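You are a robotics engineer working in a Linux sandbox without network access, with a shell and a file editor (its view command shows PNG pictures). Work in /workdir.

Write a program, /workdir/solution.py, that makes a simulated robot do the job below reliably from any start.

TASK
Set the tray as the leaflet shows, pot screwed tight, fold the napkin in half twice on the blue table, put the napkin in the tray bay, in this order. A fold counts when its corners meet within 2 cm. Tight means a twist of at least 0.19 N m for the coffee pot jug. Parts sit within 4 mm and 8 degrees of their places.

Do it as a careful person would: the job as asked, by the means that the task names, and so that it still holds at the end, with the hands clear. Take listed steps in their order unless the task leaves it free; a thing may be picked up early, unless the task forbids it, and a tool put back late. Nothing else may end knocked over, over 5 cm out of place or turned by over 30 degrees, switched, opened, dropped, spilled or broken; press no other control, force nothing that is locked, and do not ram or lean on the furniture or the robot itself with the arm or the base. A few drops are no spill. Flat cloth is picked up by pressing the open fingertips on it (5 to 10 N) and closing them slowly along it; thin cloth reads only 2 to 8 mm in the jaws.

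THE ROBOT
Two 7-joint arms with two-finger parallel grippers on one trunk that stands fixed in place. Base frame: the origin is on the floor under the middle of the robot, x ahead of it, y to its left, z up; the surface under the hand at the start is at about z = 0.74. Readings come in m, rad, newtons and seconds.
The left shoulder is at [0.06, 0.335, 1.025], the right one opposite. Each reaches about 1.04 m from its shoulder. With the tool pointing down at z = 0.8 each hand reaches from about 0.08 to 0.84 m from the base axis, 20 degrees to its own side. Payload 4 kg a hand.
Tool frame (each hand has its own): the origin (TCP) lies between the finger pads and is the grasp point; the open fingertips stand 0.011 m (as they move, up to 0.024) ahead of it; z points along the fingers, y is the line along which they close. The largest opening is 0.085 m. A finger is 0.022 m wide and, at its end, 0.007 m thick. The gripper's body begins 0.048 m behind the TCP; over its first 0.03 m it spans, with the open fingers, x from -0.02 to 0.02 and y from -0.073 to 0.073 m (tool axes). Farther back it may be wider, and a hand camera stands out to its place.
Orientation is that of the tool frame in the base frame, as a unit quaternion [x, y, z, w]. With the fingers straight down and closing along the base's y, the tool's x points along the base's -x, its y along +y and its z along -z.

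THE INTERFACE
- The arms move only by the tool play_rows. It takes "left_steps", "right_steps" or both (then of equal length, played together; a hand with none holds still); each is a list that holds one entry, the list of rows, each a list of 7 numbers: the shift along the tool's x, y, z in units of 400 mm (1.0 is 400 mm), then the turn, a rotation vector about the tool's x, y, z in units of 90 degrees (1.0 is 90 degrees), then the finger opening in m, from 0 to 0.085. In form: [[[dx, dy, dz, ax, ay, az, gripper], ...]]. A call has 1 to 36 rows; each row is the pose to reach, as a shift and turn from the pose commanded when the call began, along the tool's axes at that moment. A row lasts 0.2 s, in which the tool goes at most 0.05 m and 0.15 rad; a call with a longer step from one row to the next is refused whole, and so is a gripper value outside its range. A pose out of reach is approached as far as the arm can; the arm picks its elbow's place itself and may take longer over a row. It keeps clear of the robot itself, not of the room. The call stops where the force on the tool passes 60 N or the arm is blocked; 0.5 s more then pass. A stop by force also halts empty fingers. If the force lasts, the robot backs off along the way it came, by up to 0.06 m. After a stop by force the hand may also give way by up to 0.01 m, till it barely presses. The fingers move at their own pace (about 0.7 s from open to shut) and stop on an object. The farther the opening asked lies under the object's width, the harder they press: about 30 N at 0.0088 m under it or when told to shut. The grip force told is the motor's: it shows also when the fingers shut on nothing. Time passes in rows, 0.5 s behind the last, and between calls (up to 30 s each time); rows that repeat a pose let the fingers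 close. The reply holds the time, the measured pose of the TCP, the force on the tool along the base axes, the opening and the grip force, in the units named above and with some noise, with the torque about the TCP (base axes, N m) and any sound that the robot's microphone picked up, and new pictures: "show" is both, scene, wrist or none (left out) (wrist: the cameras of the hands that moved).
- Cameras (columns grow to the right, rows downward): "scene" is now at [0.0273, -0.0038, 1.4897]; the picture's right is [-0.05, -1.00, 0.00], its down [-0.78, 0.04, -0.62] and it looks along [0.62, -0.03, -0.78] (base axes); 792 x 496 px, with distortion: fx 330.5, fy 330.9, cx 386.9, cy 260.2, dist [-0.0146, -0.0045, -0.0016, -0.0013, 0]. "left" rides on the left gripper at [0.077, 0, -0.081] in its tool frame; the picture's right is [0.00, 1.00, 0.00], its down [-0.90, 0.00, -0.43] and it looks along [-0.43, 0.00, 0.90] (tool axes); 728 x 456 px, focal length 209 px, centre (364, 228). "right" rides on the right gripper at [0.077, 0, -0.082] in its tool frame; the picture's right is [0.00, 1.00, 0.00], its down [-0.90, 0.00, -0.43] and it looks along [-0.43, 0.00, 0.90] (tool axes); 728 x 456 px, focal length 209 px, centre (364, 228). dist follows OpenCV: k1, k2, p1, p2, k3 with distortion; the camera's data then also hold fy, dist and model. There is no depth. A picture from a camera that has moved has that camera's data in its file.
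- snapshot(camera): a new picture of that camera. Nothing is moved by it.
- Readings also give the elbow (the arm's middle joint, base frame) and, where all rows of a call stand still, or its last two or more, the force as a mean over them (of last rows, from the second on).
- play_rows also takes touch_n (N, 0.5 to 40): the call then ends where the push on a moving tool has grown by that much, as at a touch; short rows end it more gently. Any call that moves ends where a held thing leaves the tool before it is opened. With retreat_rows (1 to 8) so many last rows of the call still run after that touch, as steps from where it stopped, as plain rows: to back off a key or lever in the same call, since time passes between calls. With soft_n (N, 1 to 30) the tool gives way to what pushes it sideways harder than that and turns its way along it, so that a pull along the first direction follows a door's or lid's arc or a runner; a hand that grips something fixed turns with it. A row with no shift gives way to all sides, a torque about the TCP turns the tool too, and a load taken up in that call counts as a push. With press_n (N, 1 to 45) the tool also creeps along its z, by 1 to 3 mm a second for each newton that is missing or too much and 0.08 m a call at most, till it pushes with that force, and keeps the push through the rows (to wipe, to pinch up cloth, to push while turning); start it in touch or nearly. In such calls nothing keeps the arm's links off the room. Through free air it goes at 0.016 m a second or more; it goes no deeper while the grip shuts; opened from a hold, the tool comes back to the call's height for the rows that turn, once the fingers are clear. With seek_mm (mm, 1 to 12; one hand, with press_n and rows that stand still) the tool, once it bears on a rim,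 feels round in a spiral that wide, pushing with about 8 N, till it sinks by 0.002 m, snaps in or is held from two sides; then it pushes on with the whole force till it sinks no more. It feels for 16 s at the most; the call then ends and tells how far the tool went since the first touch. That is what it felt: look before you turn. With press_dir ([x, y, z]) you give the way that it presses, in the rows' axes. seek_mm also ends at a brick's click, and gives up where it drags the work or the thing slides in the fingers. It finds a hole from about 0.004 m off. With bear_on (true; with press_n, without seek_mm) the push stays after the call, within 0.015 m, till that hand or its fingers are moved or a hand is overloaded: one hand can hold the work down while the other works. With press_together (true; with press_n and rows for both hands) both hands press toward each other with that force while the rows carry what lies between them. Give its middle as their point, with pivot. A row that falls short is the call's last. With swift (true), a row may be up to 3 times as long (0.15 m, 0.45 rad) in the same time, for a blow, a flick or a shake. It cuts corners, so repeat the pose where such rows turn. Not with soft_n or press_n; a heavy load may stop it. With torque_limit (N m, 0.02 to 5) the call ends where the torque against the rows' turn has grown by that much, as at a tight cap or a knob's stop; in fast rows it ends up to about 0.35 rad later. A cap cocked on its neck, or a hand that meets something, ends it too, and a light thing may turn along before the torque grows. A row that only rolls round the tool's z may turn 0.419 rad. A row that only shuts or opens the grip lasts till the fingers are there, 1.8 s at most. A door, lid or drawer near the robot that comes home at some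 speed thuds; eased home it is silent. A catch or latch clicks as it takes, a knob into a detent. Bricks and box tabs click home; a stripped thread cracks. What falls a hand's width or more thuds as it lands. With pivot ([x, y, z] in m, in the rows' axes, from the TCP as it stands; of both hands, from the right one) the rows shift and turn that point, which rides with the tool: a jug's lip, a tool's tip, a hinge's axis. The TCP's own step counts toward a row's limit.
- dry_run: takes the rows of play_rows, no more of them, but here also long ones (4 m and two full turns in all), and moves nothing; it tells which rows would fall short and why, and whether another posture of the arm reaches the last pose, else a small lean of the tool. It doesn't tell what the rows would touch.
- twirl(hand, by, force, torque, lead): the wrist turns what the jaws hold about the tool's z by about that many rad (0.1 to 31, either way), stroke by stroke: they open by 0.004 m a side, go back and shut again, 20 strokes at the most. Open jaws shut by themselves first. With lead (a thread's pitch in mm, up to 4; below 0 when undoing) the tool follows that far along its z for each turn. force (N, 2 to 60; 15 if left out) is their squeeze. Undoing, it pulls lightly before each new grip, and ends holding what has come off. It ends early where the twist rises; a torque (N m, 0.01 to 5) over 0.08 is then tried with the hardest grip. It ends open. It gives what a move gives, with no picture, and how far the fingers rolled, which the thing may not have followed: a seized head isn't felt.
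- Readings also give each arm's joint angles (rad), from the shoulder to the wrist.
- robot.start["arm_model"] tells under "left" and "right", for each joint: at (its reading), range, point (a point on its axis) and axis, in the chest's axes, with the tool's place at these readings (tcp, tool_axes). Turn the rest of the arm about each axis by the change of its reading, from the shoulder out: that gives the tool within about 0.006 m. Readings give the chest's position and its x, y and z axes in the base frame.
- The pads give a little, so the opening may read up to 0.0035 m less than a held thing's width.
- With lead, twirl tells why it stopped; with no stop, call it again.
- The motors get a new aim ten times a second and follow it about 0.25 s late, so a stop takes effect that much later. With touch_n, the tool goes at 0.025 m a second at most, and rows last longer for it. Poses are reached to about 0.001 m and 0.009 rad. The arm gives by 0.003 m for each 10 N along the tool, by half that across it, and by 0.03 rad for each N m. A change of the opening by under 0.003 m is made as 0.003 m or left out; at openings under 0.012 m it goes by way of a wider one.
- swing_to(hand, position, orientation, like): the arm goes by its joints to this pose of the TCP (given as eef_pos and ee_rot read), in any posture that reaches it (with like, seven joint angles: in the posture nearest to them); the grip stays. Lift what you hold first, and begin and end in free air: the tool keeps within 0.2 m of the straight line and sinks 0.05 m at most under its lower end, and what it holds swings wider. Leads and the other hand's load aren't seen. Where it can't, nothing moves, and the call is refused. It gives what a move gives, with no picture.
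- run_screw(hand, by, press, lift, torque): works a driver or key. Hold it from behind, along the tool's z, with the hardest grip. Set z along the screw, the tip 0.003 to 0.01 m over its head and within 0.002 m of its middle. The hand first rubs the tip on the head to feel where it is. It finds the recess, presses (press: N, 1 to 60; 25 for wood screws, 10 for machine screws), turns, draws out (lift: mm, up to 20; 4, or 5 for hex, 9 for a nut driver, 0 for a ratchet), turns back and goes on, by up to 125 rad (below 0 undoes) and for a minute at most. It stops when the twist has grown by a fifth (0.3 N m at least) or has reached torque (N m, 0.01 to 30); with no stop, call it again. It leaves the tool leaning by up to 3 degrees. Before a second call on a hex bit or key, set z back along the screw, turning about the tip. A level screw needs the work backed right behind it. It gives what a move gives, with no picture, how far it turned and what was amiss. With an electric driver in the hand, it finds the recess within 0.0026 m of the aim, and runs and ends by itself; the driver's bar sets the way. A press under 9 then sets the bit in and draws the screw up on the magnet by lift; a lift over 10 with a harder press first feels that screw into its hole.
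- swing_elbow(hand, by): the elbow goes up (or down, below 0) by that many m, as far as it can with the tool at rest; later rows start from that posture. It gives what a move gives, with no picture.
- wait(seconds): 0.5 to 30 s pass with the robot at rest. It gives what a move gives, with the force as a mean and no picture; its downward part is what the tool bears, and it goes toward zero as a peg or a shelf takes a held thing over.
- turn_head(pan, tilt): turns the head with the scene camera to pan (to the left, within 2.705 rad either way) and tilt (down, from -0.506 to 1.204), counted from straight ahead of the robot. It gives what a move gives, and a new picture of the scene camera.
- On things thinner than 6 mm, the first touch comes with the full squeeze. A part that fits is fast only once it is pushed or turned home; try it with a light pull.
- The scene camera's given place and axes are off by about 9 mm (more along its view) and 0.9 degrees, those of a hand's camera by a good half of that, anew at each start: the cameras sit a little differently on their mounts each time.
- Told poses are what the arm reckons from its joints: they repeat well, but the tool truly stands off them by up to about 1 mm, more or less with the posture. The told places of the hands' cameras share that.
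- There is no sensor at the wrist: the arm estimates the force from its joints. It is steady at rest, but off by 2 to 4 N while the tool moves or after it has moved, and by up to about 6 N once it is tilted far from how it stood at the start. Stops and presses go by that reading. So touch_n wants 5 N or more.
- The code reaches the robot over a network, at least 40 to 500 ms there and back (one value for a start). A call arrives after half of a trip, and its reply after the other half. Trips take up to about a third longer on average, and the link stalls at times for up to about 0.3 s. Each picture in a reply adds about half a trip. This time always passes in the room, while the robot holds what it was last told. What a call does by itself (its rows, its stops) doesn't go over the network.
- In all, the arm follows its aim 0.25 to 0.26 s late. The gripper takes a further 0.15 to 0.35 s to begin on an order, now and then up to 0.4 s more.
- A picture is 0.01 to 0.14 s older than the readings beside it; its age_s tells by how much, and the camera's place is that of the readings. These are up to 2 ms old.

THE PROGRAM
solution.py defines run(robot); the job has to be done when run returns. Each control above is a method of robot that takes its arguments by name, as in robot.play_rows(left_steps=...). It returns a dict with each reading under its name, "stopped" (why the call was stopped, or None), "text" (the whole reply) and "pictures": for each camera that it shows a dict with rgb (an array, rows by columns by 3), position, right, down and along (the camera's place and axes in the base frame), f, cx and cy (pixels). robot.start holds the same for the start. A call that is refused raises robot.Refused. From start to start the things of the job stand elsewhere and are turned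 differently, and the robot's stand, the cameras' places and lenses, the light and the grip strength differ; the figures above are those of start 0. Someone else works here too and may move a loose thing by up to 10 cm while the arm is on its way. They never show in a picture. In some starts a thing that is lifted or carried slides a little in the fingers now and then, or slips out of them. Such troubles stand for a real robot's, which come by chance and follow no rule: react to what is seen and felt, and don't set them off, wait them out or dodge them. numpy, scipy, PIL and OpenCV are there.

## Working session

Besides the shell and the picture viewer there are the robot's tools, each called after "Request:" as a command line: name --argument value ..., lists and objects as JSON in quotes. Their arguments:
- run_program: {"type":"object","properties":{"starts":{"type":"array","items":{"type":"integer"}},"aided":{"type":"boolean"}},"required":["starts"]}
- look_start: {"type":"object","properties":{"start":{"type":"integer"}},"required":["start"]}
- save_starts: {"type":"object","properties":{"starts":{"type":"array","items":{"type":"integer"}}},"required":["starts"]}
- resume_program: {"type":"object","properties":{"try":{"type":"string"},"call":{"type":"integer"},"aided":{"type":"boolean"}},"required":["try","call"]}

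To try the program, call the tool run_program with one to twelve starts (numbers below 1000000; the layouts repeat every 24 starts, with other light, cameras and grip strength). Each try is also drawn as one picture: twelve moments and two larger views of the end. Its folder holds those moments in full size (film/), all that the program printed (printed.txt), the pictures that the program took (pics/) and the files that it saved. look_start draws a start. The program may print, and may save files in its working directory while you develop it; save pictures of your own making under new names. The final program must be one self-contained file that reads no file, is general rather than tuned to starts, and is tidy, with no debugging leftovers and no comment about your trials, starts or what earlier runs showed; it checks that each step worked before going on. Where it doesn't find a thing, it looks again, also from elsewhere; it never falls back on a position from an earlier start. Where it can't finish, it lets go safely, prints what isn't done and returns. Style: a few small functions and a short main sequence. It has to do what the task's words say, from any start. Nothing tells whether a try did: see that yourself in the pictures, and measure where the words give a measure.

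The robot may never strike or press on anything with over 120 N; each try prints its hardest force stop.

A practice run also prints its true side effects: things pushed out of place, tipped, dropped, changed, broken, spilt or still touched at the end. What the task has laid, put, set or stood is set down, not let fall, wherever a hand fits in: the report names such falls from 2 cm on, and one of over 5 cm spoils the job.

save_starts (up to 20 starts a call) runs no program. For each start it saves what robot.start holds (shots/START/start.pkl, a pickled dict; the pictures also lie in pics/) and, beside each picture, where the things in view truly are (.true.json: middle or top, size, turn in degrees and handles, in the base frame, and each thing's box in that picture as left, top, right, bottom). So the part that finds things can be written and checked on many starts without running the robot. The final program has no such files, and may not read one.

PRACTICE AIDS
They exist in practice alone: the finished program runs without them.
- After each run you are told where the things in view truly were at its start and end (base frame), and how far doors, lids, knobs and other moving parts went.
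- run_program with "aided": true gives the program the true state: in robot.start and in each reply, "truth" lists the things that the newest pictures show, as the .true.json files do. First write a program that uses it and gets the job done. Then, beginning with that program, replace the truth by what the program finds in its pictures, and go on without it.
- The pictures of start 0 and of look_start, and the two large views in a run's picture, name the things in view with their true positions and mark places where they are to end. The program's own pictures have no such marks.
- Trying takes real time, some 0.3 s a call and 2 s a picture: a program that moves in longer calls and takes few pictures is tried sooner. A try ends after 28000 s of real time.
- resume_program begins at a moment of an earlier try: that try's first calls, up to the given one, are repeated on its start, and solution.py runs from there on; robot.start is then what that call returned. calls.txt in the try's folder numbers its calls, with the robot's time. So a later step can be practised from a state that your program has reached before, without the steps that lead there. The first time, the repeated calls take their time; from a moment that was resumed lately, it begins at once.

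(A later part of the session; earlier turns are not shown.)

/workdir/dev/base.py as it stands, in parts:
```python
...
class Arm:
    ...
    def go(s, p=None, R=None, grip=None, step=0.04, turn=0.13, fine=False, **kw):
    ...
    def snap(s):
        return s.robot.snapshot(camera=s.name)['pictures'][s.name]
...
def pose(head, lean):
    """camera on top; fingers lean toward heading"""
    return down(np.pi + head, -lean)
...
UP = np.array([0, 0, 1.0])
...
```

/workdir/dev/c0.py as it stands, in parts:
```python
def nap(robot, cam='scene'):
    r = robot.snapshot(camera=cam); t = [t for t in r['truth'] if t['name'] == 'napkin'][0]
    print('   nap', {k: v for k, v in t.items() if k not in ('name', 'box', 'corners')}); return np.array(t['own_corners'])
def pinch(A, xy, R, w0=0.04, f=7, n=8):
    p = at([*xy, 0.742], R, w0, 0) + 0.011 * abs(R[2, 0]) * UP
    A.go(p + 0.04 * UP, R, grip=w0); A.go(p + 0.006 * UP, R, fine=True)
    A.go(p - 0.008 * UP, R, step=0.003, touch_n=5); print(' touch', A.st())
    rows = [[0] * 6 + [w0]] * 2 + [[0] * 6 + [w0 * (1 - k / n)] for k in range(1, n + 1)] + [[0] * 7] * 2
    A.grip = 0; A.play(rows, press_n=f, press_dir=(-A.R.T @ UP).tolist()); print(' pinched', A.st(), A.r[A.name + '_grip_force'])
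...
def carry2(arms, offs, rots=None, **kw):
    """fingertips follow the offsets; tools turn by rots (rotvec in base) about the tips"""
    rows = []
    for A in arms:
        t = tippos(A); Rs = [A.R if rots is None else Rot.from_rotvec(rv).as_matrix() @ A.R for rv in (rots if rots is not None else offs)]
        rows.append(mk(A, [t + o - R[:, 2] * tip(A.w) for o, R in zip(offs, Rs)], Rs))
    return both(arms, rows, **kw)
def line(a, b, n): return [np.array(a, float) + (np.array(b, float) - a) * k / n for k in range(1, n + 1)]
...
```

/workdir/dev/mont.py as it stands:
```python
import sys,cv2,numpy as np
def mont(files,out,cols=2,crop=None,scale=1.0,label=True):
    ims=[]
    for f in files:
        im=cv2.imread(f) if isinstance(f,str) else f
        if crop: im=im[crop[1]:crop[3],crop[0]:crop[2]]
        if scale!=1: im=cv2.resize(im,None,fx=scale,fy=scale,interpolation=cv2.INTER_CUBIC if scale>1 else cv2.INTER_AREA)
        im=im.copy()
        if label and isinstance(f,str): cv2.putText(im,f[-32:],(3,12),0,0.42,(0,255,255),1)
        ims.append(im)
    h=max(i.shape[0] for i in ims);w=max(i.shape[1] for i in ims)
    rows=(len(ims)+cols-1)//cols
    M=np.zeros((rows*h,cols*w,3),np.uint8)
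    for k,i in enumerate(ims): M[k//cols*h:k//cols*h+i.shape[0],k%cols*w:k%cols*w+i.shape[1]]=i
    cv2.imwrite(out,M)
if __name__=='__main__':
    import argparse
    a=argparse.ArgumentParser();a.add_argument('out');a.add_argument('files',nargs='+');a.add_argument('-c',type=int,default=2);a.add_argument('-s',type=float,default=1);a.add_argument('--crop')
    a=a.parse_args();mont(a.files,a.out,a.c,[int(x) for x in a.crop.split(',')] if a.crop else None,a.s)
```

Request:
run_program --starts '[19,16,14]' --aided true

```text
start 19: the program ran to its end; ended at 85 s after 54 calls; force stops 2, the hardest at 66 N; side effects: none; picture: runs/015_start19/film.png
truly, at the start (base frame, m): coffee pot boiler middle [0.836, -0.073, 0.772], turned -102.0 degrees; coffee funnel middle [0.496, -0.315, 0.779], turned -97.0 degrees; filter gasket middle [0.487, -0.384, 0.762], turned -97.0 degrees; coffee pot lid middle [0.714, -0.078, 0.757], turned -68.0 degrees; demitasse middle [0.477, -0.476, 0.762], turned 150.0 degrees; demitasse middle [0.616, -0.626, 0.762], turned 51.0 degrees; blue sugar bowl middle [0.471, -0.034, 0.758], turned -80.0 degrees; sugar bowl lid middle [0.579, -0.07, 0.755], turned -172.0 degrees; coffee pot jug middle [0.487, -0.141, 0.775], turned 89.0 degrees; napkin middle [0.606, 0.219, 0.74], its own corners [[0.447, 0.374, 0.741], [0.452, 0.071, 0.741], [0.755, 0.07, 0.741], [0.751, 0.372, 0.742]], 100% lying open; blue table top [0.765, -0.1, 0.74], turned -90.0 degrees; tray bay top [0.67, -0.432, 0.745], turned -90.0 degrees; funnel rest middle [0.491, -0.35, 0.759], turned -97.0 degrees; coffee tray middle [0.67, -0.35, 0.75], turned -90.0 degrees
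truly, at the end (base frame, m): coffee pot boiler middle [0.836, -0.073, 0.772], turned -102.0 degrees; coffee pot lid middle [0.714, -0.078, 0.757], turned -68.0 degrees; demitasse middle [0.477, -0.476, 0.762], turned 150.0 degrees; demitasse middle [0.616, -0.626, 0.762], turned 51.0 degrees; blue sugar bowl middle [0.471, -0.034, 0.758], turned -80.0 degrees; sugar bowl lid middle [0.579, -0.07, 0.755], turned -172.0 degrees; coffee pot jug middle [0.487, -0.141, 0.775], turned 89.0 degrees; napkin middle [0.548, 0.149, 0.743], its own corners [[0.599, 0.315, 0.741], [0.632, 0.014, 0.741], [0.642, 0.027, 0.741], [0.618, 0.28, 0.742]], 51% lying open; tray bay top [0.67, -0.432, 0.745], turned -90.0 degrees
ntre': [0.556, 0.221, 0.76], 'top_z': 0.819, 'own_corners': [[0.61, 0.379, 0.741], [0.617, 0.08, 0.741], [0.618, 0.072, 0.741], [0.609, 0.373, 0.743]], 'lies_open': 0.34}
   nap {'centre': [0.53, 0.22, 0.742], 'top_z': 0.76, 'own_corners': [[0.597, 0.38, 0.741], [0.605, 0.077, 0.741], [0.606, 0.07, 0.741], [0.596, 0.373, 0.743]], 'lies_open': 0.51}
   nap {'centre': [0.533, 0.221, 0.742], 'top_z': 0.755, 'own_corners': [[0.596, 0.381, 0.741], [0.614, 0.083, 0.741], [0.616, 0.076, 0.741], [0.596, 0.374, 0.742]], 'lies_open': 0.54}
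gaps [299.   7. 299.   7. 306. 292.]
 touch right p=[0.5326 0.2279 0.7631] F=[ 1.6  1.6 -0.4] T=[-0.09  0.25  0.11] w=0.0401 q=[ 0.92  1.45  0.82  0.16 -0.81  1.59 -0.79] stop=stopped in row 5 (right hand): the force on the tool changed by as much as was asked; the commanded pose now lies on the row's line, as far along as the tool got
 pinched right p=[0.5331 0.2288 0.7644] F=[-0.4  1.1  6.4] T=[-0.21  0.05  0.12] w=0.0017 q=[ 0.93  1.44  0.82  0.18 -0.81  1.57 -0.78] stop=None 42.4
   nap {'centre': [0.534, 0.222, 0.743], 'top_z': 0.773, 'own_corners': [[0.594, 0.378, 0.741], [0.612, 0.088, 0.741], [0.617, 0.092, 0.741], [0.6, 0.354, 0.742]], 'lies_open': 0.48}
   nap {'centre': [0.535, 0.225, 0.744], 'top_z': 0.773, 'own_corners': [[0.595, 0.38, 0.741], [0.612, 0.088, 0.741], [0.621, 0.101, 0.741], [0.604, 0.355, 0.742]], 'lies_open': 0.49}
   nap {'centre': [0.536, 0.217, 0.743], 'top_z': 0.775, 'own_corners': [[0.594, 0.379, 0.741], [0.613, 0.079, 0.741], [0.624, 0.091, 0.741], [0.609, 0.344, 0.742]], 'lies_open': 0.51}
STOP stopped in row 6 (right hand): the force on the tool passed its limit at 66 N (the readings are from after the stop); the commanded pose is now the measured one
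   nap {'centre': [0.54, 0.192, 0.743], 'top_z': 0.775, 'own_corners': [[0.596, 0.354, 0.741], [0.618, 0.053, 0.741], [0.628, 0.066, 0.741], [0.614, 0.319, 0.742]], 'lies_open': 0.51}
STOP stopped in row 10 (right hand): the force on the tool passed its limit at 64 N (the readings are from after the stop); the commanded pose is now the measured one
   nap {'centre': [0.547, 0.159, 0.743], 'top_z': 0.775, 'own_corners': [[0.599, 0.324, 0.741], [0.626, 0.022, 0.741], [0.637, 0.035, 0.741], [0.618, 0.289, 0.742]], 'lies_open': 0.51}
   nap {'centre': [0.548, 0.149, 0.743], 'top_z': 0.776, 'own_corners': [[0.599, 0.315, 0.741], [0.632, 0.014, 0.741], [0.642, 0.027, 0.741], [0.618, 0.28, 0.742]], 'lies_open': 0.51}
gaps [303.  16. 254.  40. 291. 266.]

start 16: the program ran to its end; ended at 97 s after 54 calls; force stops 1, the hardest at 64 N; side effects: none; picture: runs/015_start16/film.png
truly, at the start (base frame, m): coffee pot boiler middle [0.838, 0.112, 0.772], turned 174.0 degrees; coffee funnel middle [0.46, -0.275, 0.765], turned -165.0 degrees; filter gasket middle [0.452, -0.167, 0.762], turned -95.0 degrees; coffee pot lid middle [0.724, 0.104, 0.757], turned -95.0 degrees; demitasse middle [0.402, -0.344, 0.762], turned 92.0 degrees; demitasse middle [0.496, -0.484, 0.762], turned -60.0 degrees; blue sugar bowl middle [0.517, 0.04, 0.758], turned -97.0 degrees; sugar bowl lid middle [0.51, 0.132, 0.755], turned -77.0 degrees; coffee pot jug middle [0.425, 0.013, 0.775], turned 97.0 degrees; napkin middle [0.556, 0.343, 0.74], its own corners [[0.402, 0.503, 0.741], [0.397, 0.2, 0.741], [0.701, 0.19, 0.741], [0.706, 0.492, 0.742]], 100% lying open; blue table top [0.715, 0.05, 0.74], turned -90.0 degrees; tray bay top [0.62, -0.282, 0.745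], turned -90.0 degrees; funnel rest middle [0.455, -0.132, 0.759], turned -95.0 degrees; coffee tray middle [0.62, -0.2, 0.75], turned -90.0 degrees; coffee tray leaflet middle [0.901, -0.206, 0.873], turned -95.0 degrees
truly, at the end (base frame, m): coffee pot boiler middle [0.838, 0.112, 0.772], turned 174.0 degrees; coffee funnel middle [0.46, -0.275, 0.765], turned -165.0 degrees; filter gasket middle [0.452, -0.167, 0.762], turned -95.0 degrees; coffee pot lid middle [0.724, 0.104, 0.757], turned -95.0 degrees; demitasse middle [0.402, -0.344, 0.762], turned 92.0 degrees; blue sugar bowl middle [0.517, 0.04, 0.758], turned -97.0 degrees; sugar bowl lid middle [0.509, 0.102, 0.755], turned -95.0 degrees; coffee pot jug middle [0.425, 0.013, 0.775], turned 97.0 degrees; napkin middle [0.527, 0.194, 0.747], its own corners [[0.404, 0.262, 0.741], [0.561, 0.156, 0.744], [0.566, 0.102, 0.74], [0.678, 0.278, 0.742]], 50% lying open; blue table top [0.715, 0.05, 0.74], turned -90.0 degrees; tray bay top [0.62, -0.282, 0.745], turned -90.0 degrees; funnel rest middle [0.455, -0.132, 0.759], turned -95.0 degrees; coffee tray middle [0.62, -0.2, 0.75], turned -90.0 degrees
0.703, 0.395, 0.742]], 'lies_open': 0.52}
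   nap {'centre': [0.571, 0.286, 0.77], 'top_z': 0.884, 'own_corners': [[0.419, 0.362, 0.741], [0.59, 0.215, 0.742], [0.54, 0.197, 0.741], [0.703, 0.395, 0.742]], 'lies_open': 0.51}
   nap {'centre': [0.556, 0.287, 0.757], 'top_z': 0.816, 'own_corners': [[0.419, 0.362, 0.741], [0.594, 0.236, 0.741], [0.545, 0.177, 0.741], [0.703, 0.388, 0.742]], 'lies_open': 0.53}
   nap {'centre': [0.519, 0.28, 0.749], 'top_z': 0.774, 'own_corners': [[0.415, 0.371, 0.741], [0.542, 0.236, 0.75], [0.536, 0.176, 0.741], [0.684, 0.339, 0.742]], 'lies_open': 0.5}
   nap {'centre': [0.52, 0.28, 0.749], 'top_z': 0.774, 'own_corners': [[0.415, 0.371, 0.741], [0.544, 0.237, 0.745], [0.536, 0.175, 0.741], [0.684, 0.339, 0.742]], 'lies_open': 0.5}
gaps [186.  63. 221. 271. 230. 173.]
 touch right p=[0.5025 0.2669 0.8334] F=[0.2 0.7 0.7] T=[-0.14 -0.05 -0.1 ] w=0.0300 q=[ 0.93  1.4  -0.37  0.04  0.37  1.65 -0.75] stop=None
 pinched right p=[0.5028 0.2667 0.8019] F=[0.5 0.  0.7] T=[-0.04  0.13 -0.1 ] w=0.0000 q=[ 0.9   1.38 -0.37  0.2   0.36  1.52 -0.79] stop=None 20.7
   nap {'centre': [0.52, 0.28, 0.749], 'top_z': 0.774, 'own_corners': [[0.415, 0.371, 0.741], [0.544, 0.237, 0.745], [0.536, 0.175, 0.741], [0.684, 0.339, 0.742]], 'lies_open': 0.5}
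   nap {'centre': [0.52, 0.28, 0.749], 'top_z': 0.774, 'own_corners': [[0.415, 0.371, 0.741], [0.544, 0.237, 0.745], [0.536, 0.175, 0.741], [0.684, 0.339, 0.742]], 'lies_open': 0.5}
   nap {'centre': [0.52, 0.28, 0.749], 'top_z': 0.774, 'own_corners': [[0.415, 0.371, 0.741], [0.544, 0.236, 0.741], [0.536, 0.175, 0.741], [0.684, 0.339, 0.742]], 'lies_open': 0.5}
STOP stopped in row 10 (right hand): the arm was blocked; the commanded pose is now the measured one
   nap {'centre': [0.523, 0.233, 0.747], 'top_z': 0.774, 'own_corners': [[0.409, 0.318, 0.741], [0.551, 0.189, 0.742], [0.557, 0.144, 0.741], [0.679, 0.302, 0.742]], 'lies_open': 0.49}
STOP stopped in row 10 (right hand): the force on the tool passed its limit at 64 N (the readings are from after the stop); the commanded pose is now the measured one
   nap {'centre': [0.528, 0.201, 0.747], 'top_z': 0.773, 'own_corners': [[0.407, 0.276, 0.741], [0.56, 0.16, 0.742], [0.564, 0.11, 0.741], [0.679, 0.279, 0.742]], 'lies_open': 0.49}
   nap {'centre': [0.527, 0.194, 0.747], 'top_z': 0.772, 'own_corners': [[0.404, 0.262, 0.741], [0.561, 0.156, 0.744], [0.566, 0.102, 0.74], [0.678, 0.278, 0.742]], 'lies_open': 0.5}
gaps [189.  54. 209. 274. 228. 169.]

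start 14: the program ran to its end; ended at 75 s after 58 calls; force stops 1, the hardest at 64 N; side effects: none; picture: runs/015_start14/film.png
truly, at the start (base frame, m): coffee pot boiler middle [0.797, 0.028, 0.772], turned -178.0 degrees; coffee funnel middle [0.476, -0.153, 0.779], turned -87.0 degrees; filter gasket middle [0.479, -0.223, 0.762], turned -87.0 degrees; coffee pot lid middle [0.689, 0.08, 0.757], turned -88.0 degrees; demitasse middle [0.458, -0.308, 0.762], turned -169.0 degrees; demitasse middle [0.508, -0.46, 0.762], turned -160.0 degrees; blue sugar bowl middle [0.565, 0.08, 0.758], turned -142.0 degrees; sugar bowl lid middle [0.658, -0.006, 0.755], turned -138.0 degrees; coffee pot jug middle [0.49, -0.045, 0.775], turned 90.0 degrees; napkin middle [0.573, 0.311, 0.74], its own corners [[0.416, 0.468, 0.741], [0.417, 0.165, 0.741], [0.721, 0.161, 0.741], [0.72, 0.463, 0.742]], 100% lying open; blue table top [0.765, 0.0, 0.74], turned -90.0 degrees; tray bay top [0.67, -0.332, 0.745], turned -90.0 degrees; funnel rest middle [0.478, -0.188, 0.759], turned -87.0 degrees; coffee tray middle [0.67, -0.25, 0.75], turned -90.0 degrees
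truly, at the end (base frame, m): coffee pot boiler middle [0.797, 0.028, 0.772], turned -178.0 degrees; coffee funnel middle [0.476, -0.153, 0.779], turned -87.0 degrees; filter gasket middle [0.479, -0.223, 0.762], turned -87.0 degrees; coffee pot lid middle [0.689, 0.08, 0.757], turned -88.0 degrees; demitasse middle [0.458, -0.308, 0.762], turned -169.0 degrees; blue sugar bowl middle [0.565, 0.08, 0.758], turned -142.0 degrees; sugar bowl lid middle [0.658, -0.006, 0.755], turned -138.0 degrees; coffee pot jug middle [0.49, -0.045, 0.775], turned 90.0 degrees; napkin middle [0.523, 0.387, 0.749], its own corners [[0.529, 0.501, 0.762], [0.438, 0.325, 0.741], [0.688, 0.345, 0.741], [0.533, 0.449, 0.743]], 47% lying open; blue table top [0.765, 0.0, 0.74], turned -90.0 degrees; tray bay top [0.67, -0.332, 0.745], turned -90.0 degrees; funnel rest middle [0.478, -0.188, 0.759], turned -87.0 degrees
ners': [[0.639, 0.491, 0.8], [0.442, 0.332, 0.741], [0.712, 0.279, 0.741], [0.573, 0.463, 0.789]], 'lies_open': 0.48}
   nap {'centre': [0.585, 0.384, 0.776], 'top_z': 0.888, 'own_corners': [[0.604, 0.493, 0.761], [0.441, 0.332, 0.741], [0.712, 0.279, 0.741], [0.551, 0.454, 0.752]], 'lies_open': 0.47}
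   nap {'centre': [0.561, 0.384, 0.759], 'top_z': 0.818, 'own_corners': [[0.544, 0.498, 0.764], [0.441, 0.332, 0.741], [0.711, 0.292, 0.741], [0.545, 0.454, 0.741]], 'lies_open': 0.48}
   nap {'centre': [0.522, 0.386, 0.75], 'top_z': 0.779, 'own_corners': [[0.527, 0.5, 0.763], [0.438, 0.325, 0.741], [0.687, 0.347, 0.741], [0.532, 0.449, 0.745]], 'lies_open': 0.45}
   nap {'centre': [0.523, 0.387, 0.749], 'top_z': 0.778, 'own_corners': [[0.529, 0.501, 0.762], [0.438, 0.325, 0.741], [0.688, 0.345, 0.741], [0.533, 0.449, 0.743]], 'lies_open': 0.47}
gaps [199. 251. 187.  56. 224. 156.]
 touch right p=[0.4836 0.3108 0.8527] F=[ 0.2 -0.3  2.2] T=[-0.26  0.11  0.12] w=0.0599 q=[ 0.98  1.38 -0.23  0.04  0.22  1.58 -0.43] stop=None
 pinched right p=[0.4834 0.3105 0.8422] F=[-0.6  0.   1. ] T=[-0.1  -0.12  0.11] w=0.0000 q=[ 0.98  1.37 -0.23  0.08  0.22  1.55 -0.44] stop=None 20.2
   nap {'centre': [0.523, 0.387, 0.749], 'top_z': 0.778, 'own_corners': [[0.529, 0.501, 0.762], [0.438, 0.325, 0.741], [0.688, 0.345, 0.741], [0.533, 0.449, 0.743]], 'lies_open': 0.47}
   nap {'centre': [0.523, 0.387, 0.749], 'top_z': 0.778, 'own_corners': [[0.529, 0.501, 0.762], [0.438, 0.325, 0.741], [0.688, 0.345, 0.741], [0.533, 0.449, 0.743]], 'lies_open': 0.47}
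   nap {'centre': [0.523, 0.387, 0.749], 'top_z': 0.778, 'own_corners': [[0.529, 0.501, 0.762], [0.438, 0.325, 0.741], [0.688, 0.345, 0.741], [0.533, 0.449, 0.743]], 'lies_open': 0.47}
   nap {'centre': [0.523, 0.387, 0.749], 'top_z': 0.778, 'own_corners': [[0.529, 0.501, 0.762], [0.438, 0.325, 0.741], [0.688, 0.345, 0.741], [0.533, 0.449, 0.743]], 'lies_open': 0.47}
STOP stopped in row 9 (right hand): the force on the tool passed its limit at 64 N (the readings are from after the stop); the commanded pose is now the measured one
   nap {'centre': [0.523, 0.387, 0.749], 'top_z': 0.778, 'own_corners': [[0.529, 0.501, 0.762], [0.438, 0.325, 0.741], [0.688, 0.345, 0.741], [0.533, 0.449, 0.743]], 'lies_open': 0.47}
   nap {'centre': [0.523, 0.387, 0.749], 'top_z': 0.778, 'own_corners': [[0.529, 0.501, 0.762], [0.438, 0.325, 0.741], [0.688, 0.345, 0.741], [0.533, 0.449, 0.743]], 'lies_open': 0.47}
gaps [199. 251. 187.  56. 224. 156.]
```

```bash
cd /workdir; ls runs | tail -3
```

```text
015_start14
015_start16
015_start19
```

```bash
cd /workdir; for s in 19 16 14; do echo == $s; head -14 runs/015_start$s/printed.txt | cut -c1-230; done; python3 dev/mont.py v/a.png $(ls runs/015_start19/pics/*left.png | sed -n 2,10p) -c 3 -s 0.85;
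```

```text
== 19
 touch left p=[0.6001 0.3582 0.7639] F=[-1.4  1.5  0. ] T=[-0.16 -0.18  0.  ] w=0.0403 q=[-0.48  1.04 -0.81  1.48  0.85  1.    0.99] stop=stopped in row 5 (left hand): the force on the tool changed by as much as was asked; the com
 pinched left p=[0.6005 0.3588 0.7655] F=[1.2 1.2 6.2] T=[-0.06  0.2  -0.09] w=0.0019 q=[-0.48  1.04 -0.81  1.47  0.84  1.    1.  ] stop=None 42.9
   nap {'centre': [0.605, 0.224, 0.741], 'top_z': 0.755, 'own_corners': [[0.468, 0.384, 0.741], [0.452, 0.082, 0.741], [0.755, 0.079, 0.741], [0.729, 0.381, 0.742]], 'lies_open': 0.98}
 touch right p=[0.6034 0.0845 0.763 ] F=[0.6 1.2 0.6] T=[-0.28  0.14  0.1 ] w=0.0401 q=[ 0.52  1.23 -0.44  0.74  0.44  1.25  0.76] stop=stopped in row 4 (right hand): the force on the tool changed by as much as was asked; the comm
 pinched right p=[0.6033 0.0848 0.7643] F=[-1.9  1.4  7.2] T=[-0.36 -0.09  0.09] w=0.0019 q=[ 0.52  1.22 -0.44  0.74  0.43  1.24  0.76] stop=None 42.9
   nap {'centre': [0.606, 0.221, 0.741], 'top_z': 0.756, 'own_corners': [[0.467, 0.377, 0.741], [0.471, 0.074, 0.741], [0.738, 0.072, 0.741], [0.731, 0.375, 0.742]], 'lies_open': 0.91}
   nap {'centre': [0.633, 0.222, 0.845], 'top_z': 0.924, 'own_corners': [[0.624, 0.381, 0.775], [0.631, 0.079, 0.769], [0.631, 0.073, 0.769], [0.646, 0.374, 0.781]], 'lies_open': 0.09}
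   nap {'centre': [0.609, 0.222, 0.81], 'top_z': 0.889, 'own_corners': [[0.613, 0.38, 0.741], [0.618, 0.079, 0.741], [0.62, 0.074, 0.741], [0.63, 0.37, 0.745]], 'lies_open': 0.1}
   nap {'centre': [0.556, 0.221, 0.76], 'top_z': 0.819, 'own_corners': [[0.61, 0.379, 0.741], [0.617, 0.08, 0.741], [0.618, 0.072, 0.741], [0.609, 0.373, 0.743]], 'lies_open': 0.34}
   nap {'centre': [0.53, 0.22, 0.742], 'top_z': 0.76, 'own_corners': [[0.597, 0.38, 0.741], [0.605, 0.077, 0.741], [0.606, 0.07, 0.741], [0.596, 0.373, 0.743]], 'lies_open': 0.51}
   nap {'centre': [0.533, 0.221, 0.742], 'top_z': 0.755, 'own_corners': [[0.596, 0.381, 0.741], [0.614, 0.083, 0.741], [0.616, 0.076, 0.741], [0.596, 0.374, 0.742]], 'lies_open': 0.54}
gaps [299.   7. 299.   7. 306. 292.]
 touch right p=[0.5326 0.2279 0.7631] F=[ 1.6  1.6 -0.4] T=[-0.09  0.25  0.11] w=0.0401 q=[ 0.92  1.45  0.82  0.16 -0.81  1.59 -0.79] stop=stopped in row 5 (right hand): the force on the tool changed by as much as was asked; the c
 pinched right p=[0.5331 0.2288 0.7644] F=[-0.4  1.1  6.4] T=[-0.21  0.05  0.12] w=0.0017 q=[ 0.93  1.44  0.82  0.18 -0.81  1.57 -0.78] stop=None 42.4
== 16
 touch left p=[0.5537 0.4838 0.7651] F=[-0.5  0.   1.9] T=[ 0.17 -0.09  0.03] w=0.0295 q=[-0.77  1.02 -0.85  1.57  0.89  0.97  1.21] stop=stopped in row 4 (left hand): the force on the tool changed by as much as was asked; the com
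 pinched left p=[0.5541 0.4834 0.7656] F=[0.4 0.2 6.9] T=[ 0.04  0.11 -0.04] w=0.0000 q=[-0.77  1.02 -0.85  1.57  0.89  0.97  1.21] stop=None 20.4
   nap {'centre': [0.558, 0.352, 0.741], 'top_z': 0.753, 'own_corners': [[0.421, 0.515, 0.741], [0.399, 0.213, 0.741], [0.702, 0.202, 0.741], [0.692, 0.504, 0.742]], 'lies_open': 0.99}
 touch right p=[0.5499 0.2033 0.7658] F=[ 2.  -0.1  1.9] T=[-0.22  0.23  0.08] w=0.0300 q=[ 0.5   1.28 -0.85  0.83  0.72  1.07  0.49] stop=stopped in row 5 (right hand): the force on the tool changed by as much as was asked; the c
 pinched right p=[0.5492 0.205  0.766 ] F=[-1.7 -0.6  6.6] T=[ 0.08 -0.03 -0.02] w=0.0019 q=[ 0.49  1.28 -0.84  0.84  0.72  1.06  0.49] stop=None 23.6
   nap {'centre': [0.559, 0.348, 0.742], 'top_z': 0.756, 'own_corners': [[0.419, 0.51, 0.741], [0.414, 0.206, 0.741], [0.686, 0.192, 0.741], [0.699, 0.494, 0.742]], 'lies_open': 0.95}
   nap {'centre': [0.576, 0.287, 0.791], 'top_z': 0.918, 'own_corners': [[0.419, 0.362, 0.741], [0.595, 0.207, 0.771], [0.555, 0.184, 0.775], [0.703, 0.395, 0.742]], 'lies_open': 0.52}
   nap {'centre': [0.571, 0.286, 0.77], 'top_z': 0.884, 'own_corners': [[0.419, 0.362, 0.741], [0.59, 0.215, 0.742], [0.54, 0.197, 0.741], [0.703, 0.395, 0.742]], 'lies_open': 0.51}
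   nap {'centre': [0.556, 0.287, 0.757], 'top_z': 0.816, 'own_corners': [[0.419, 0.362, 0.741], [0.594, 0.236, 0.741], [0.545, 0.177, 0.741], [0.703, 0.388, 0.742]], 'lies_open': 0.53}
   nap {'centre': [0.519, 0.28, 0.749], 'top_z': 0.774, 'own_corners': [[0.415, 0.371, 0.741], [0.542, 0.236, 0.75], [0.536, 0.176, 0.741], [0.684, 0.339, 0.742]], 'lies_open': 0.5}
   nap {'centre': [0.52, 0.28, 0.749], 'top_z': 0.774, 'own_corners': [[0.415, 0.371, 0.741], [0.544, 0.237, 0.745], [0.536, 0.175, 0.741], [0.684, 0.339, 0.742]], 'lies_open': 0.5}
gaps [186.  63. 221. 271. 230. 173.]
 touch right p=[0.5025 0.2669 0.8334] F=[0.2 0.7 0.7] T=[-0.14 -0.05 -0.1 ] w=0.0300 q=[ 0.93  1.4  -0.37  0.04  0.37  1.65 -0.75] stop=None
 pinched right p=[0.5028 0.2667 0.8019] F=[0.5 0.  0.7] T=[-0.04  0.13 -0.1 ] w=0.0000 q=[ 0.9   1.38 -0.37  0.2   0.36  1.52 -0.79] stop=None 20.7
== 14
 touch left p=[0.5679 0.4518 0.7601] F=[1.2 1.2 0.7] T=[-0.11  0.14 -0.04] w=0.0605 q=[-0.69  1.04 -0.84  1.55  0.89  0.97  1.14] stop=stopped in row 5 (left hand): the force on the tool changed by as much as was asked; the comman
 pinched left p=[0.5686 0.4514 0.7653] F=[ 0.9 -0.2  7. ] T=[-0.02  0.2  -0.13] w=0.0019 q=[-0.69  1.03 -0.84  1.55  0.88  0.97  1.14] stop=None 18.6
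   nap {'centre': [0.57, 0.328, 0.742], 'top_z': 0.76, 'own_corners': [[0.455, 0.492, 0.741], [0.418, 0.19, 0.741], [0.72, 0.189, 0.741], [0.666, 0.485, 0.742]], 'lies_open': 0.9}
 touch right p=[0.5688 0.172  0.7609] F=[-1.1 -0.3  2.9] T=[-0.32  0.01  0.02] w=0.0605 q=[ 0.49  1.22 -0.59  0.88  0.44  0.99  0.67] stop=stopped in row 4 (right hand): the force on the tool changed by as much as was asked; the c
 pinched right p=[0.5704 0.1729 0.7658] F=[0.1 0.7 6.1] T=[-0.22  0.01 -0.03] w=0.0000 q=[ 0.49  1.21 -0.6   0.87  0.43  1.    0.68] stop=None 20.6
   nap {'centre': [0.57, 0.328, 0.742], 'top_z': 0.761, 'own_corners': [[0.455, 0.492, 0.741], [0.418, 0.19, 0.741], [0.718, 0.189, 0.741], [0.661, 0.484, 0.743]], 'lies_open': 0.89}
   nap {'centre': [0.59, 0.383, 0.799], 'top_z': 0.923, 'own_corners': [[0.639, 0.491, 0.8], [0.442, 0.332, 0.741], [0.712, 0.279, 0.741], [0.573, 0.463, 0.789]], 'lies_open': 0.48}
   nap {'centre': [0.585, 0.384, 0.776], 'top_z': 0.888, 'own_corners': [[0.604, 0.493, 0.761], [0.441, 0.332, 0.741], [0.712, 0.279, 0.741], [0.551, 0.454, 0.752]], 'lies_open': 0.47}
   nap {'centre': [0.561, 0.384, 0.759], 'top_z': 0.818, 'own_corners': [[0.544, 0.498, 0.764], [0.441, 0.332, 0.741], [0.711, 0.292, 0.741], [0.545, 0.454, 0.741]], 'lies_open': 0.48}
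   nap {'centre': [0.522, 0.386, 0.75], 'top_z': 0.779, 'own_corners': [[0.527, 0.5, 0.763], [0.438, 0.325, 0.741], [0.687, 0.347, 0.741], [0.532, 0.449, 0.745]], 'lies_open': 0.45}
   nap {'centre': [0.523, 0.387, 0.749], 'top_z': 0.778, 'own_corners': [[0.529, 0.501, 0.762], [0.438, 0.325, 0.741], [0.688, 0.345, 0.741], [0.533, 0.449, 0.743]], 'lies_open': 0.47}
gaps [199. 251. 187.  56. 224. 156.]
 touch right p=[0.4836 0.3108 0.8527] F=[ 0.2 -0.3  2.2] T=[-0.26  0.11  0.12] w=0.0599 q=[ 0.98  1.38 -0.23  0.04  0.22  1.58 -0.43] stop=None
 pinched right p=[0.4834 0.3105 0.8422] F=[-0.6  0.   1. ] T=[-0.1  -0.12  0.11] w=0.0000 q=[ 0.98  1.37 -0.23  0.08  0.22  1.55 -0.44] stop=None 20.2
```

View /workdir/v/a.png

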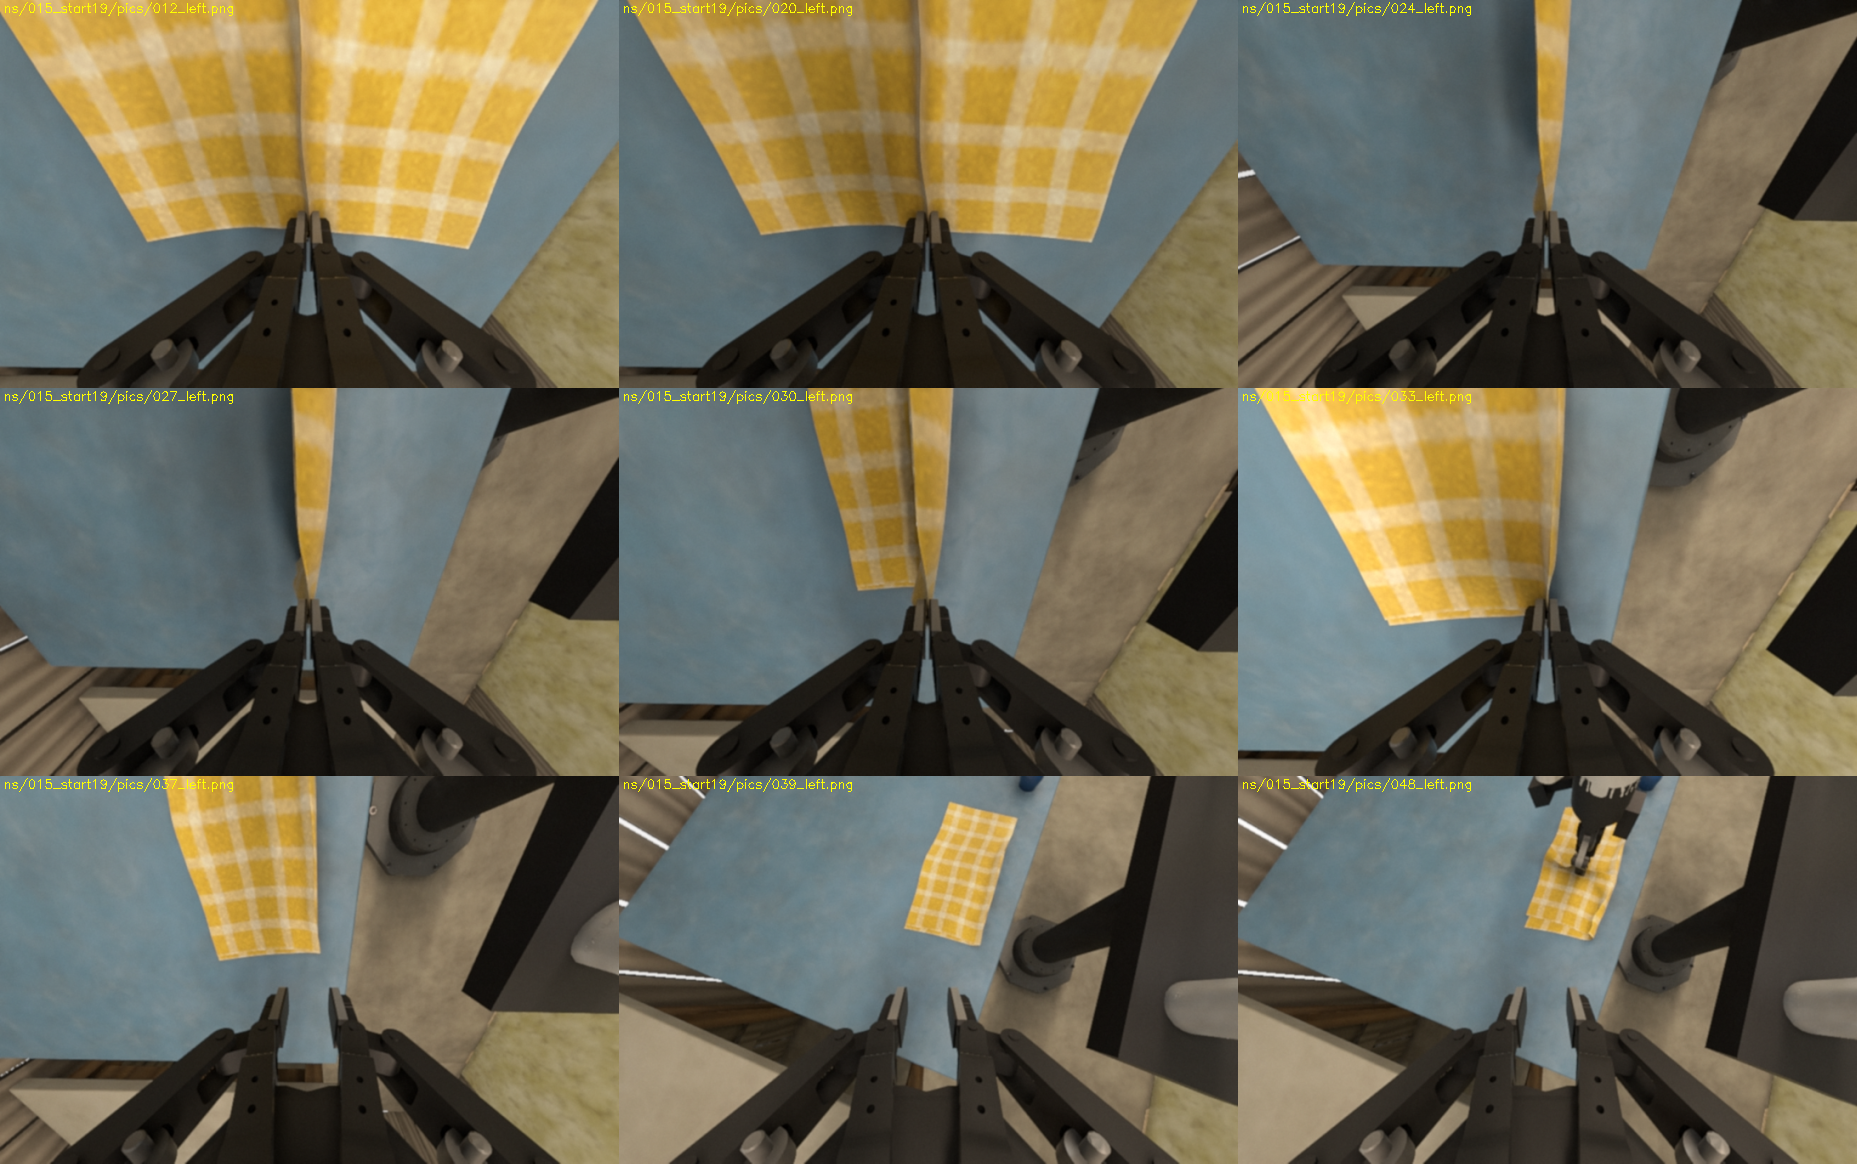

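```bash
cd /workdir
sed -n 30,42p runs/015_start19/calls.txt | cut -c1-150
cat > dev/c3.py <<'EOF'
def run(robot):
    L, A = Arm(robot, 'left'), Arm(robot, 'right')
    A.go([0.66, -0.02, 0.88], pose(1.9, 1.25))
    C = nap(robot); a, b = (C[0] + C[3]) / 2, (C[1] + C[2]) / 2; e = a - b; e[2] = 0; e /= np.linalg.norm(e); n = np.array([e[1], -e[0], 0]); m = (a + b) / 2
    h = np.arctan2(e[1], e[0]); along, across = pose(h - np.pi / 2, 0), pose(h - np.pi, 0)
    T = {'A': (m - 0.03 * n, along, 0.06, 15, 16), 'B': (m - 0.138 * n, along, 0.04, 7, 8), 'C': (m - 0.008 * n, across, 0.04, 7, 8), 'D': (m - 0.004 * n, along, 0.05, 10, 10),
         'E': (m - 0.0 * n, across, 0.07, 10, 14), 'F': (m - 0.02 * n, across, 0.06, 10, 14)}[TEST]
    L.go(np.r_[T[0][:2], 0.88], T[1])
    pinch(L, T[0][:2], *T[1:]); nap(robot, 'right')
    for k in range(2): carry2([L], line([0, 0, 0], 0.035 * UP, 4)); print(L.w); nap(robot, 'right')
    L.snap()
EOF
mkt(){ (echo "TEST='$1'"; cat dev/base.py dev/c0.py dev/c3.py) > solution.py; }; mkt C
```

```text
30 58.0 s play_rows
31 58.1 s snapshot
32 58.2 s snapshot
33 60.0 s play_rows
34 60.1 s snapshot
35 63.9 s play_rows
36 65.2 s play_rows
37 66.4 s play_rows
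38 67.1 s play_rows
39 68.7 s play_rows
40 72.5 s play_rows
41 72.6 s snapshot
42 74.0 s play_rows
```

Request:
resume_program --try "runs/015_start19" --call 32 --aided true

```text
start 19: the program ran to its end; ended at 79 s after 14 calls; force stops 0; side effects: cafe napkin is still touched; picture: runs/016_start19/film.png
truly, at the start (base frame, m): coffee pot boiler middle [0.836, -0.073, 0.772], turned -102.0 degrees; coffee funnel middle [0.496, -0.315, 0.779], turned -97.0 degrees; filter gasket middle [0.487, -0.384, 0.762], turned -97.0 degrees; coffee pot lid middle [0.714, -0.078, 0.757], turned -68.0 degrees; demitasse middle [0.477, -0.476, 0.762], turned 150.0 degrees; demitasse middle [0.616, -0.626, 0.762], turned 51.0 degrees; blue sugar bowl middle [0.471, -0.034, 0.758], turned -80.0 degrees; sugar bowl lid middle [0.579, -0.07, 0.755], turned -172.0 degrees; coffee pot jug middle [0.487, -0.141, 0.775], turned 89.0 degrees; napkin middle [0.606, 0.219, 0.74], its own corners [[0.447, 0.374, 0.741], [0.452, 0.071, 0.741], [0.755, 0.07, 0.741], [0.751, 0.372, 0.742]], 100% lying open; blue table top [0.765, -0.1, 0.74], turned -90.0 degrees; tray bay top [0.67, -0.432, 0.745], turned -90.0 degrees; funnel rest middle [0.491, -0.35, 0.759], turned -97.0 degrees; coffee tray middle [0.67, -0.35, 0.75], turned -90.0 degrees
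truly, at the end (base frame, m): coffee pot boiler middle [0.836, -0.073, 0.772], turned -102.0 degrees; coffee funnel middle [0.496, -0.315, 0.779], turned -97.0 degrees; filter gasket middle [0.487, -0.384, 0.762], turned -97.0 degrees; coffee pot lid middle [0.714, -0.078, 0.757], turned -68.0 degrees; demitasse middle [0.477, -0.476, 0.762], turned 150.0 degrees; demitasse middle [0.616, -0.626, 0.762], turned 51.0 degrees; blue sugar bowl middle [0.471, -0.034, 0.758], turned -80.0 degrees; sugar bowl lid middle [0.579, -0.07, 0.755], turned -172.0 degrees; coffee pot jug middle [0.487, -0.141, 0.775], turned 89.0 degrees; napkin middle [0.553, 0.222, 0.753], its own corners [[0.608, 0.381, 0.741], [0.625, 0.085, 0.741], [0.654, 0.116, 0.741], [0.639, 0.337, 0.743]], 51% lying open; tray bay top [0.67, -0.432, 0.745], turned -90.0 degrees; coffee tray middle [0.67, -0.35, 0.75], turned -90.0 degrees; coffee tray leaflet middle [0.99, -0.187, 0.873], turned -90.0 degrees; funnel rest middle [0.491, -0.35, 0.759], turned -97.0 degrees
   nap {'centre': [0.533, 0.221, 0.742], 'top_z': 0.755, 'own_corners': [[0.596, 0.381, 0.741], [0.614, 0.083, 0.741], [0.616, 0.076, 0.741], [0.596, 0.374, 0.742]], 'lies_open': 0.54}
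 touch left p=[0.5979 0.2272 0.7643] F=[-1.3  3.  -0.8] T=[-0.4  -0.04  0.13] w=0.0396 q=[-0.22  1.04 -0.78  1.45  0.81  0.99  0.74] stop=stopped in row 4 (left hand): the force on the tool changed by as much as was asked; the commanded pose now lies on the row's line, as far along as the tool got
 pinched left p=[0.5995 0.2267 0.7657] F=[-1.7  1.   7.3] T=[-0.35  0.04  0.12] w=0.0019 q=[-0.22  1.03 -0.77  1.45  0.8   0.98  0.74] stop=None 22.2
   nap {'centre': [0.547, 0.222, 0.742], 'top_z': 0.755, 'own_corners': [[0.607, 0.382, 0.741], [0.625, 0.084, 0.741], [0.63, 0.079, 0.741], [0.613, 0.371, 0.742]], 'lies_open': 0.5}
0.0019
   nap {'centre': [0.548, 0.222, 0.745], 'top_z': 0.784, 'own_corners': [[0.608, 0.381, 0.741], [0.625, 0.085, 0.741], [0.637, 0.087, 0.743], [0.62, 0.363, 0.742]], 'lies_open': 0.51}
0.0019
   nap {'centre': [0.553, 0.222, 0.753], 'top_z': 0.819, 'own_corners': [[0.608, 0.381, 0.741], [0.625, 0.085, 0.741], [0.654, 0.116, 0.741], [0.639, 0.337, 0.743]], 'lies_open': 0.51}
```

```bash
cd /workdir; sed -i "1s/.*/TEST='A'/" solution.py
```

```text
(no output)
```

Request:
resume_program --try "runs/015_start19" --call 32 --aided true

```text
start 19: the program ran to its end; ended at 77 s after 14 calls; force stops 0; side effects: cafe napkin is still touched; picture: runs/017_start19/film.png
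truly, at the start (base frame, m): coffee pot boiler middle [0.836, -0.073, 0.772], turned -102.0 degrees; coffee funnel middle [0.496, -0.315, 0.779], turned -97.0 degrees; filter gasket middle [0.487, -0.384, 0.762], turned -97.0 degrees; coffee pot lid middle [0.714, -0.078, 0.757], turned -68.0 degrees; demitasse middle [0.477, -0.476, 0.762], turned 150.0 degrees; demitasse middle [0.616, -0.626, 0.762], turned 51.0 degrees; blue sugar bowl middle [0.471, -0.034, 0.758], turned -80.0 degrees; sugar bowl lid middle [0.579, -0.07, 0.755], turned -172.0 degrees; coffee pot jug middle [0.487, -0.141, 0.775], turned 89.0 degrees; napkin middle [0.606, 0.219, 0.74], its own corners [[0.447, 0.374, 0.741], [0.452, 0.071, 0.741], [0.755, 0.07, 0.741], [0.751, 0.372, 0.742]], 100% lying open; blue table top [0.765, -0.1, 0.74], turned -90.0 degrees; tray bay top [0.67, -0.432, 0.745], turned -90.0 degrees; funnel rest middle [0.491, -0.35, 0.759], turned -97.0 degrees; coffee tray middle [0.67, -0.35, 0.75], turned -90.0 degrees
truly, at the end (base frame, m): coffee pot boiler middle [0.836, -0.073, 0.772], turned -102.0 degrees; coffee funnel middle [0.496, -0.315, 0.779], turned -97.0 degrees; filter gasket middle [0.487, -0.384, 0.762], turned -97.0 degrees; coffee pot lid middle [0.714, -0.078, 0.757], turned -68.0 degrees; demitasse middle [0.477, -0.476, 0.762], turned 150.0 degrees; demitasse middle [0.616, -0.626, 0.762], turned 51.0 degrees; blue sugar bowl middle [0.471, -0.034, 0.758], turned -80.0 degrees; sugar bowl lid middle [0.579, -0.07, 0.755], turned -172.0 degrees; coffee pot jug middle [0.487, -0.141, 0.775], turned 89.0 degrees; napkin middle [0.546, 0.221, 0.755], its own corners [[0.616, 0.359, 0.741], [0.628, 0.108, 0.741], [0.644, 0.133, 0.741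], [0.636, 0.3, 0.742]], 46% lying open; tray bay top [0.67, -0.432, 0.745], turned -90.0 degrees; coffee tray middle [0.67, -0.35, 0.75], turned -90.0 degrees; coffee tray leaflet middle [0.99, -0.187, 0.873], turned -90.0 degrees; funnel rest middle [0.491, -0.35, 0.759], turned -97.0 degrees
   nap {'centre': [0.533, 0.221, 0.742], 'top_z': 0.755, 'own_corners': [[0.596, 0.381, 0.741], [0.614, 0.083, 0.741], [0.616, 0.076, 0.741], [0.596, 0.374, 0.742]], 'lies_open': 0.54}
 touch left p=[0.5763 0.2267 0.7608] F=[-0.4  2.1  0.4] T=[-0.16  0.06  0.13] w=0.0605 q=[-0.04  0.9  -0.41  1.54  0.45  0.79 -0.61] stop=stopped in row 4 (left hand): the force on the tool changed by as much as was asked; the commanded pose now lies on the row's line, as far along as the tool got
 pinched left p=[0.579  0.2251 0.7659] F=[ 0.8 -0.2 14.9] T=[-0.01  0.28  0.03] w=0.0103 q=[-0.04  0.89 -0.4   1.55  0.44  0.78 -0.61] stop=None 39.8
   nap {'centre': [0.543, 0.222, 0.743], 'top_z': 0.764, 'own_corners': [[0.616, 0.357, 0.741], [0.628, 0.108, 0.741], [0.632, 0.105, 0.741], [0.618, 0.342, 0.743]], 'lies_open': 0.47}
0.0101
   nap {'centre': [0.543, 0.222, 0.746], 'top_z': 0.785, 'own_corners': [[0.616, 0.359, 0.741], [0.628, 0.108, 0.741], [0.633, 0.105, 0.741], [0.623, 0.338, 0.742]], 'lies_open': 0.48}
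0.0101
   nap {'centre': [0.546, 0.221, 0.755], 'top_z': 0.821, 'own_corners': [[0.616, 0.359, 0.741], [0.628, 0.108, 0.741], [0.644, 0.133, 0.741], [0.636, 0.3, 0.742]], 'lies_open': 0.46}
```

```bash
cd /workdir; sed -i "1s/.*/TEST='B'/" solution.py
```

```text
(no output)
```

Request:
resume_program --try "runs/015_start19" --call 32 --aided true

```text
start 19: the program ran to its end; ended at 80 s after 14 calls; force stops 0; side effects: cafe napkin is still touched; picture: runs/018_start19/film.png
truly, at the start (base frame, m): coffee pot boiler middle [0.836, -0.073, 0.772], turned -102.0 degrees; coffee funnel middle [0.496, -0.315, 0.779], turned -97.0 degrees; filter gasket middle [0.487, -0.384, 0.762], turned -97.0 degrees; coffee pot lid middle [0.714, -0.078, 0.757], turned -68.0 degrees; demitasse middle [0.477, -0.476, 0.762], turned 150.0 degrees; demitasse middle [0.616, -0.626, 0.762], turned 51.0 degrees; blue sugar bowl middle [0.471, -0.034, 0.758], turned -80.0 degrees; sugar bowl lid middle [0.579, -0.07, 0.755], turned -172.0 degrees; coffee pot jug middle [0.487, -0.141, 0.775], turned 89.0 degrees; napkin middle [0.606, 0.219, 0.74], its own corners [[0.447, 0.374, 0.741], [0.452, 0.071, 0.741], [0.755, 0.07, 0.741], [0.751, 0.372, 0.742]], 100% lying open; blue table top [0.765, -0.1, 0.74], turned -90.0 degrees; tray bay top [0.67, -0.432, 0.745], turned -90.0 degrees; funnel rest middle [0.491, -0.35, 0.759], turned -97.0 degrees; coffee tray middle [0.67, -0.35, 0.75], turned -90.0 degrees
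truly, at the end (base frame, m): coffee pot boiler middle [0.836, -0.073, 0.772], turned -102.0 degrees; coffee funnel middle [0.496, -0.315, 0.779], turned -97.0 degrees; filter gasket middle [0.487, -0.384, 0.762], turned -97.0 degrees; coffee pot lid middle [0.714, -0.078, 0.757], turned -68.0 degrees; demitasse middle [0.477, -0.476, 0.762], turned 150.0 degrees; demitasse middle [0.616, -0.626, 0.762], turned 51.0 degrees; blue sugar bowl middle [0.471, -0.034, 0.758], turned -80.0 degrees; sugar bowl lid middle [0.579, -0.07, 0.755], turned -172.0 degrees; coffee pot jug middle [0.487, -0.141, 0.775], turned 89.0 degrees; napkin middle [0.512, 0.226, 0.759], its own corners [[0.562, 0.364, 0.741], [0.581, 0.107, 0.741], [0.581, 0.106, 0.742], [0.563, 0.357, 0.742]], 40% lying open; tray bay top [0.67, -0.432, 0.745], turned -90.0 degrees; coffee tray middle [0.67, -0.35, 0.75], turned -90.0 degrees; coffee tray leaflet middle [0.99, -0.187, 0.873], turned -90.0 degrees; funnel rest middle [0.491, -0.35, 0.759], turned -97.0 degrees
   nap {'centre': [0.533, 0.221, 0.742], 'top_z': 0.755, 'own_corners': [[0.596, 0.381, 0.741], [0.614, 0.083, 0.741], [0.616, 0.076, 0.741], [0.596, 0.374, 0.742]], 'lies_open': 0.54}
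 touch left p=[0.468  0.2197 0.7644] F=[-1.8  1.3 -0.6] T=[-0.11 -0.23  0.06] w=0.0401 q=[ 0.01  0.74 -0.38  1.93  0.5   0.56 -0.79] stop=stopped in row 5 (left hand): the force on the tool changed by as much as was asked; the commanded pose now lies on the row's line, as far along as the tool got
 pinched left p=[0.4696 0.2187 0.7656] F=[0.4 0.4 6.2] T=[-0.14  0.17 -0.15] w=0.0079 q=[ 0.01  0.74 -0.38  1.93  0.5   0.56 -0.79] stop=None 11.4
   nap {'centre': [0.527, 0.223, 0.744], 'top_z': 0.785, 'own_corners': [[0.58, 0.381, 0.741], [0.599, 0.083, 0.741], [0.599, 0.077, 0.741], [0.581, 0.374, 0.742]], 'lies_open': 0.46}
0.0017
   nap {'centre': [0.52, 0.226, 0.747], 'top_z': 0.788, 'own_corners': [[0.575, 0.378, 0.741], [0.592, 0.092, 0.741], [0.591, 0.087, 0.741], [0.576, 0.372, 0.743]], 'lies_open': 0.47}
0.0017
   nap {'centre': [0.512, 0.226, 0.759], 'top_z': 0.823, 'own_corners': [[0.562, 0.364, 0.741], [0.581, 0.107, 0.741], [0.581, 0.106, 0.742], [0.563, 0.357, 0.742]], 'lies_open': 0.4}
```

```bash
cd /workdir; ls runs | tail -3; python3 dev/mont.py v/a.png $(ls runs/01[678]_start19/pics/*right.png | grep -v 000_) -c 3 --crop 150,40,600,290 -s 1.4
```

```text
016_start19
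017_start19
018_start19
```

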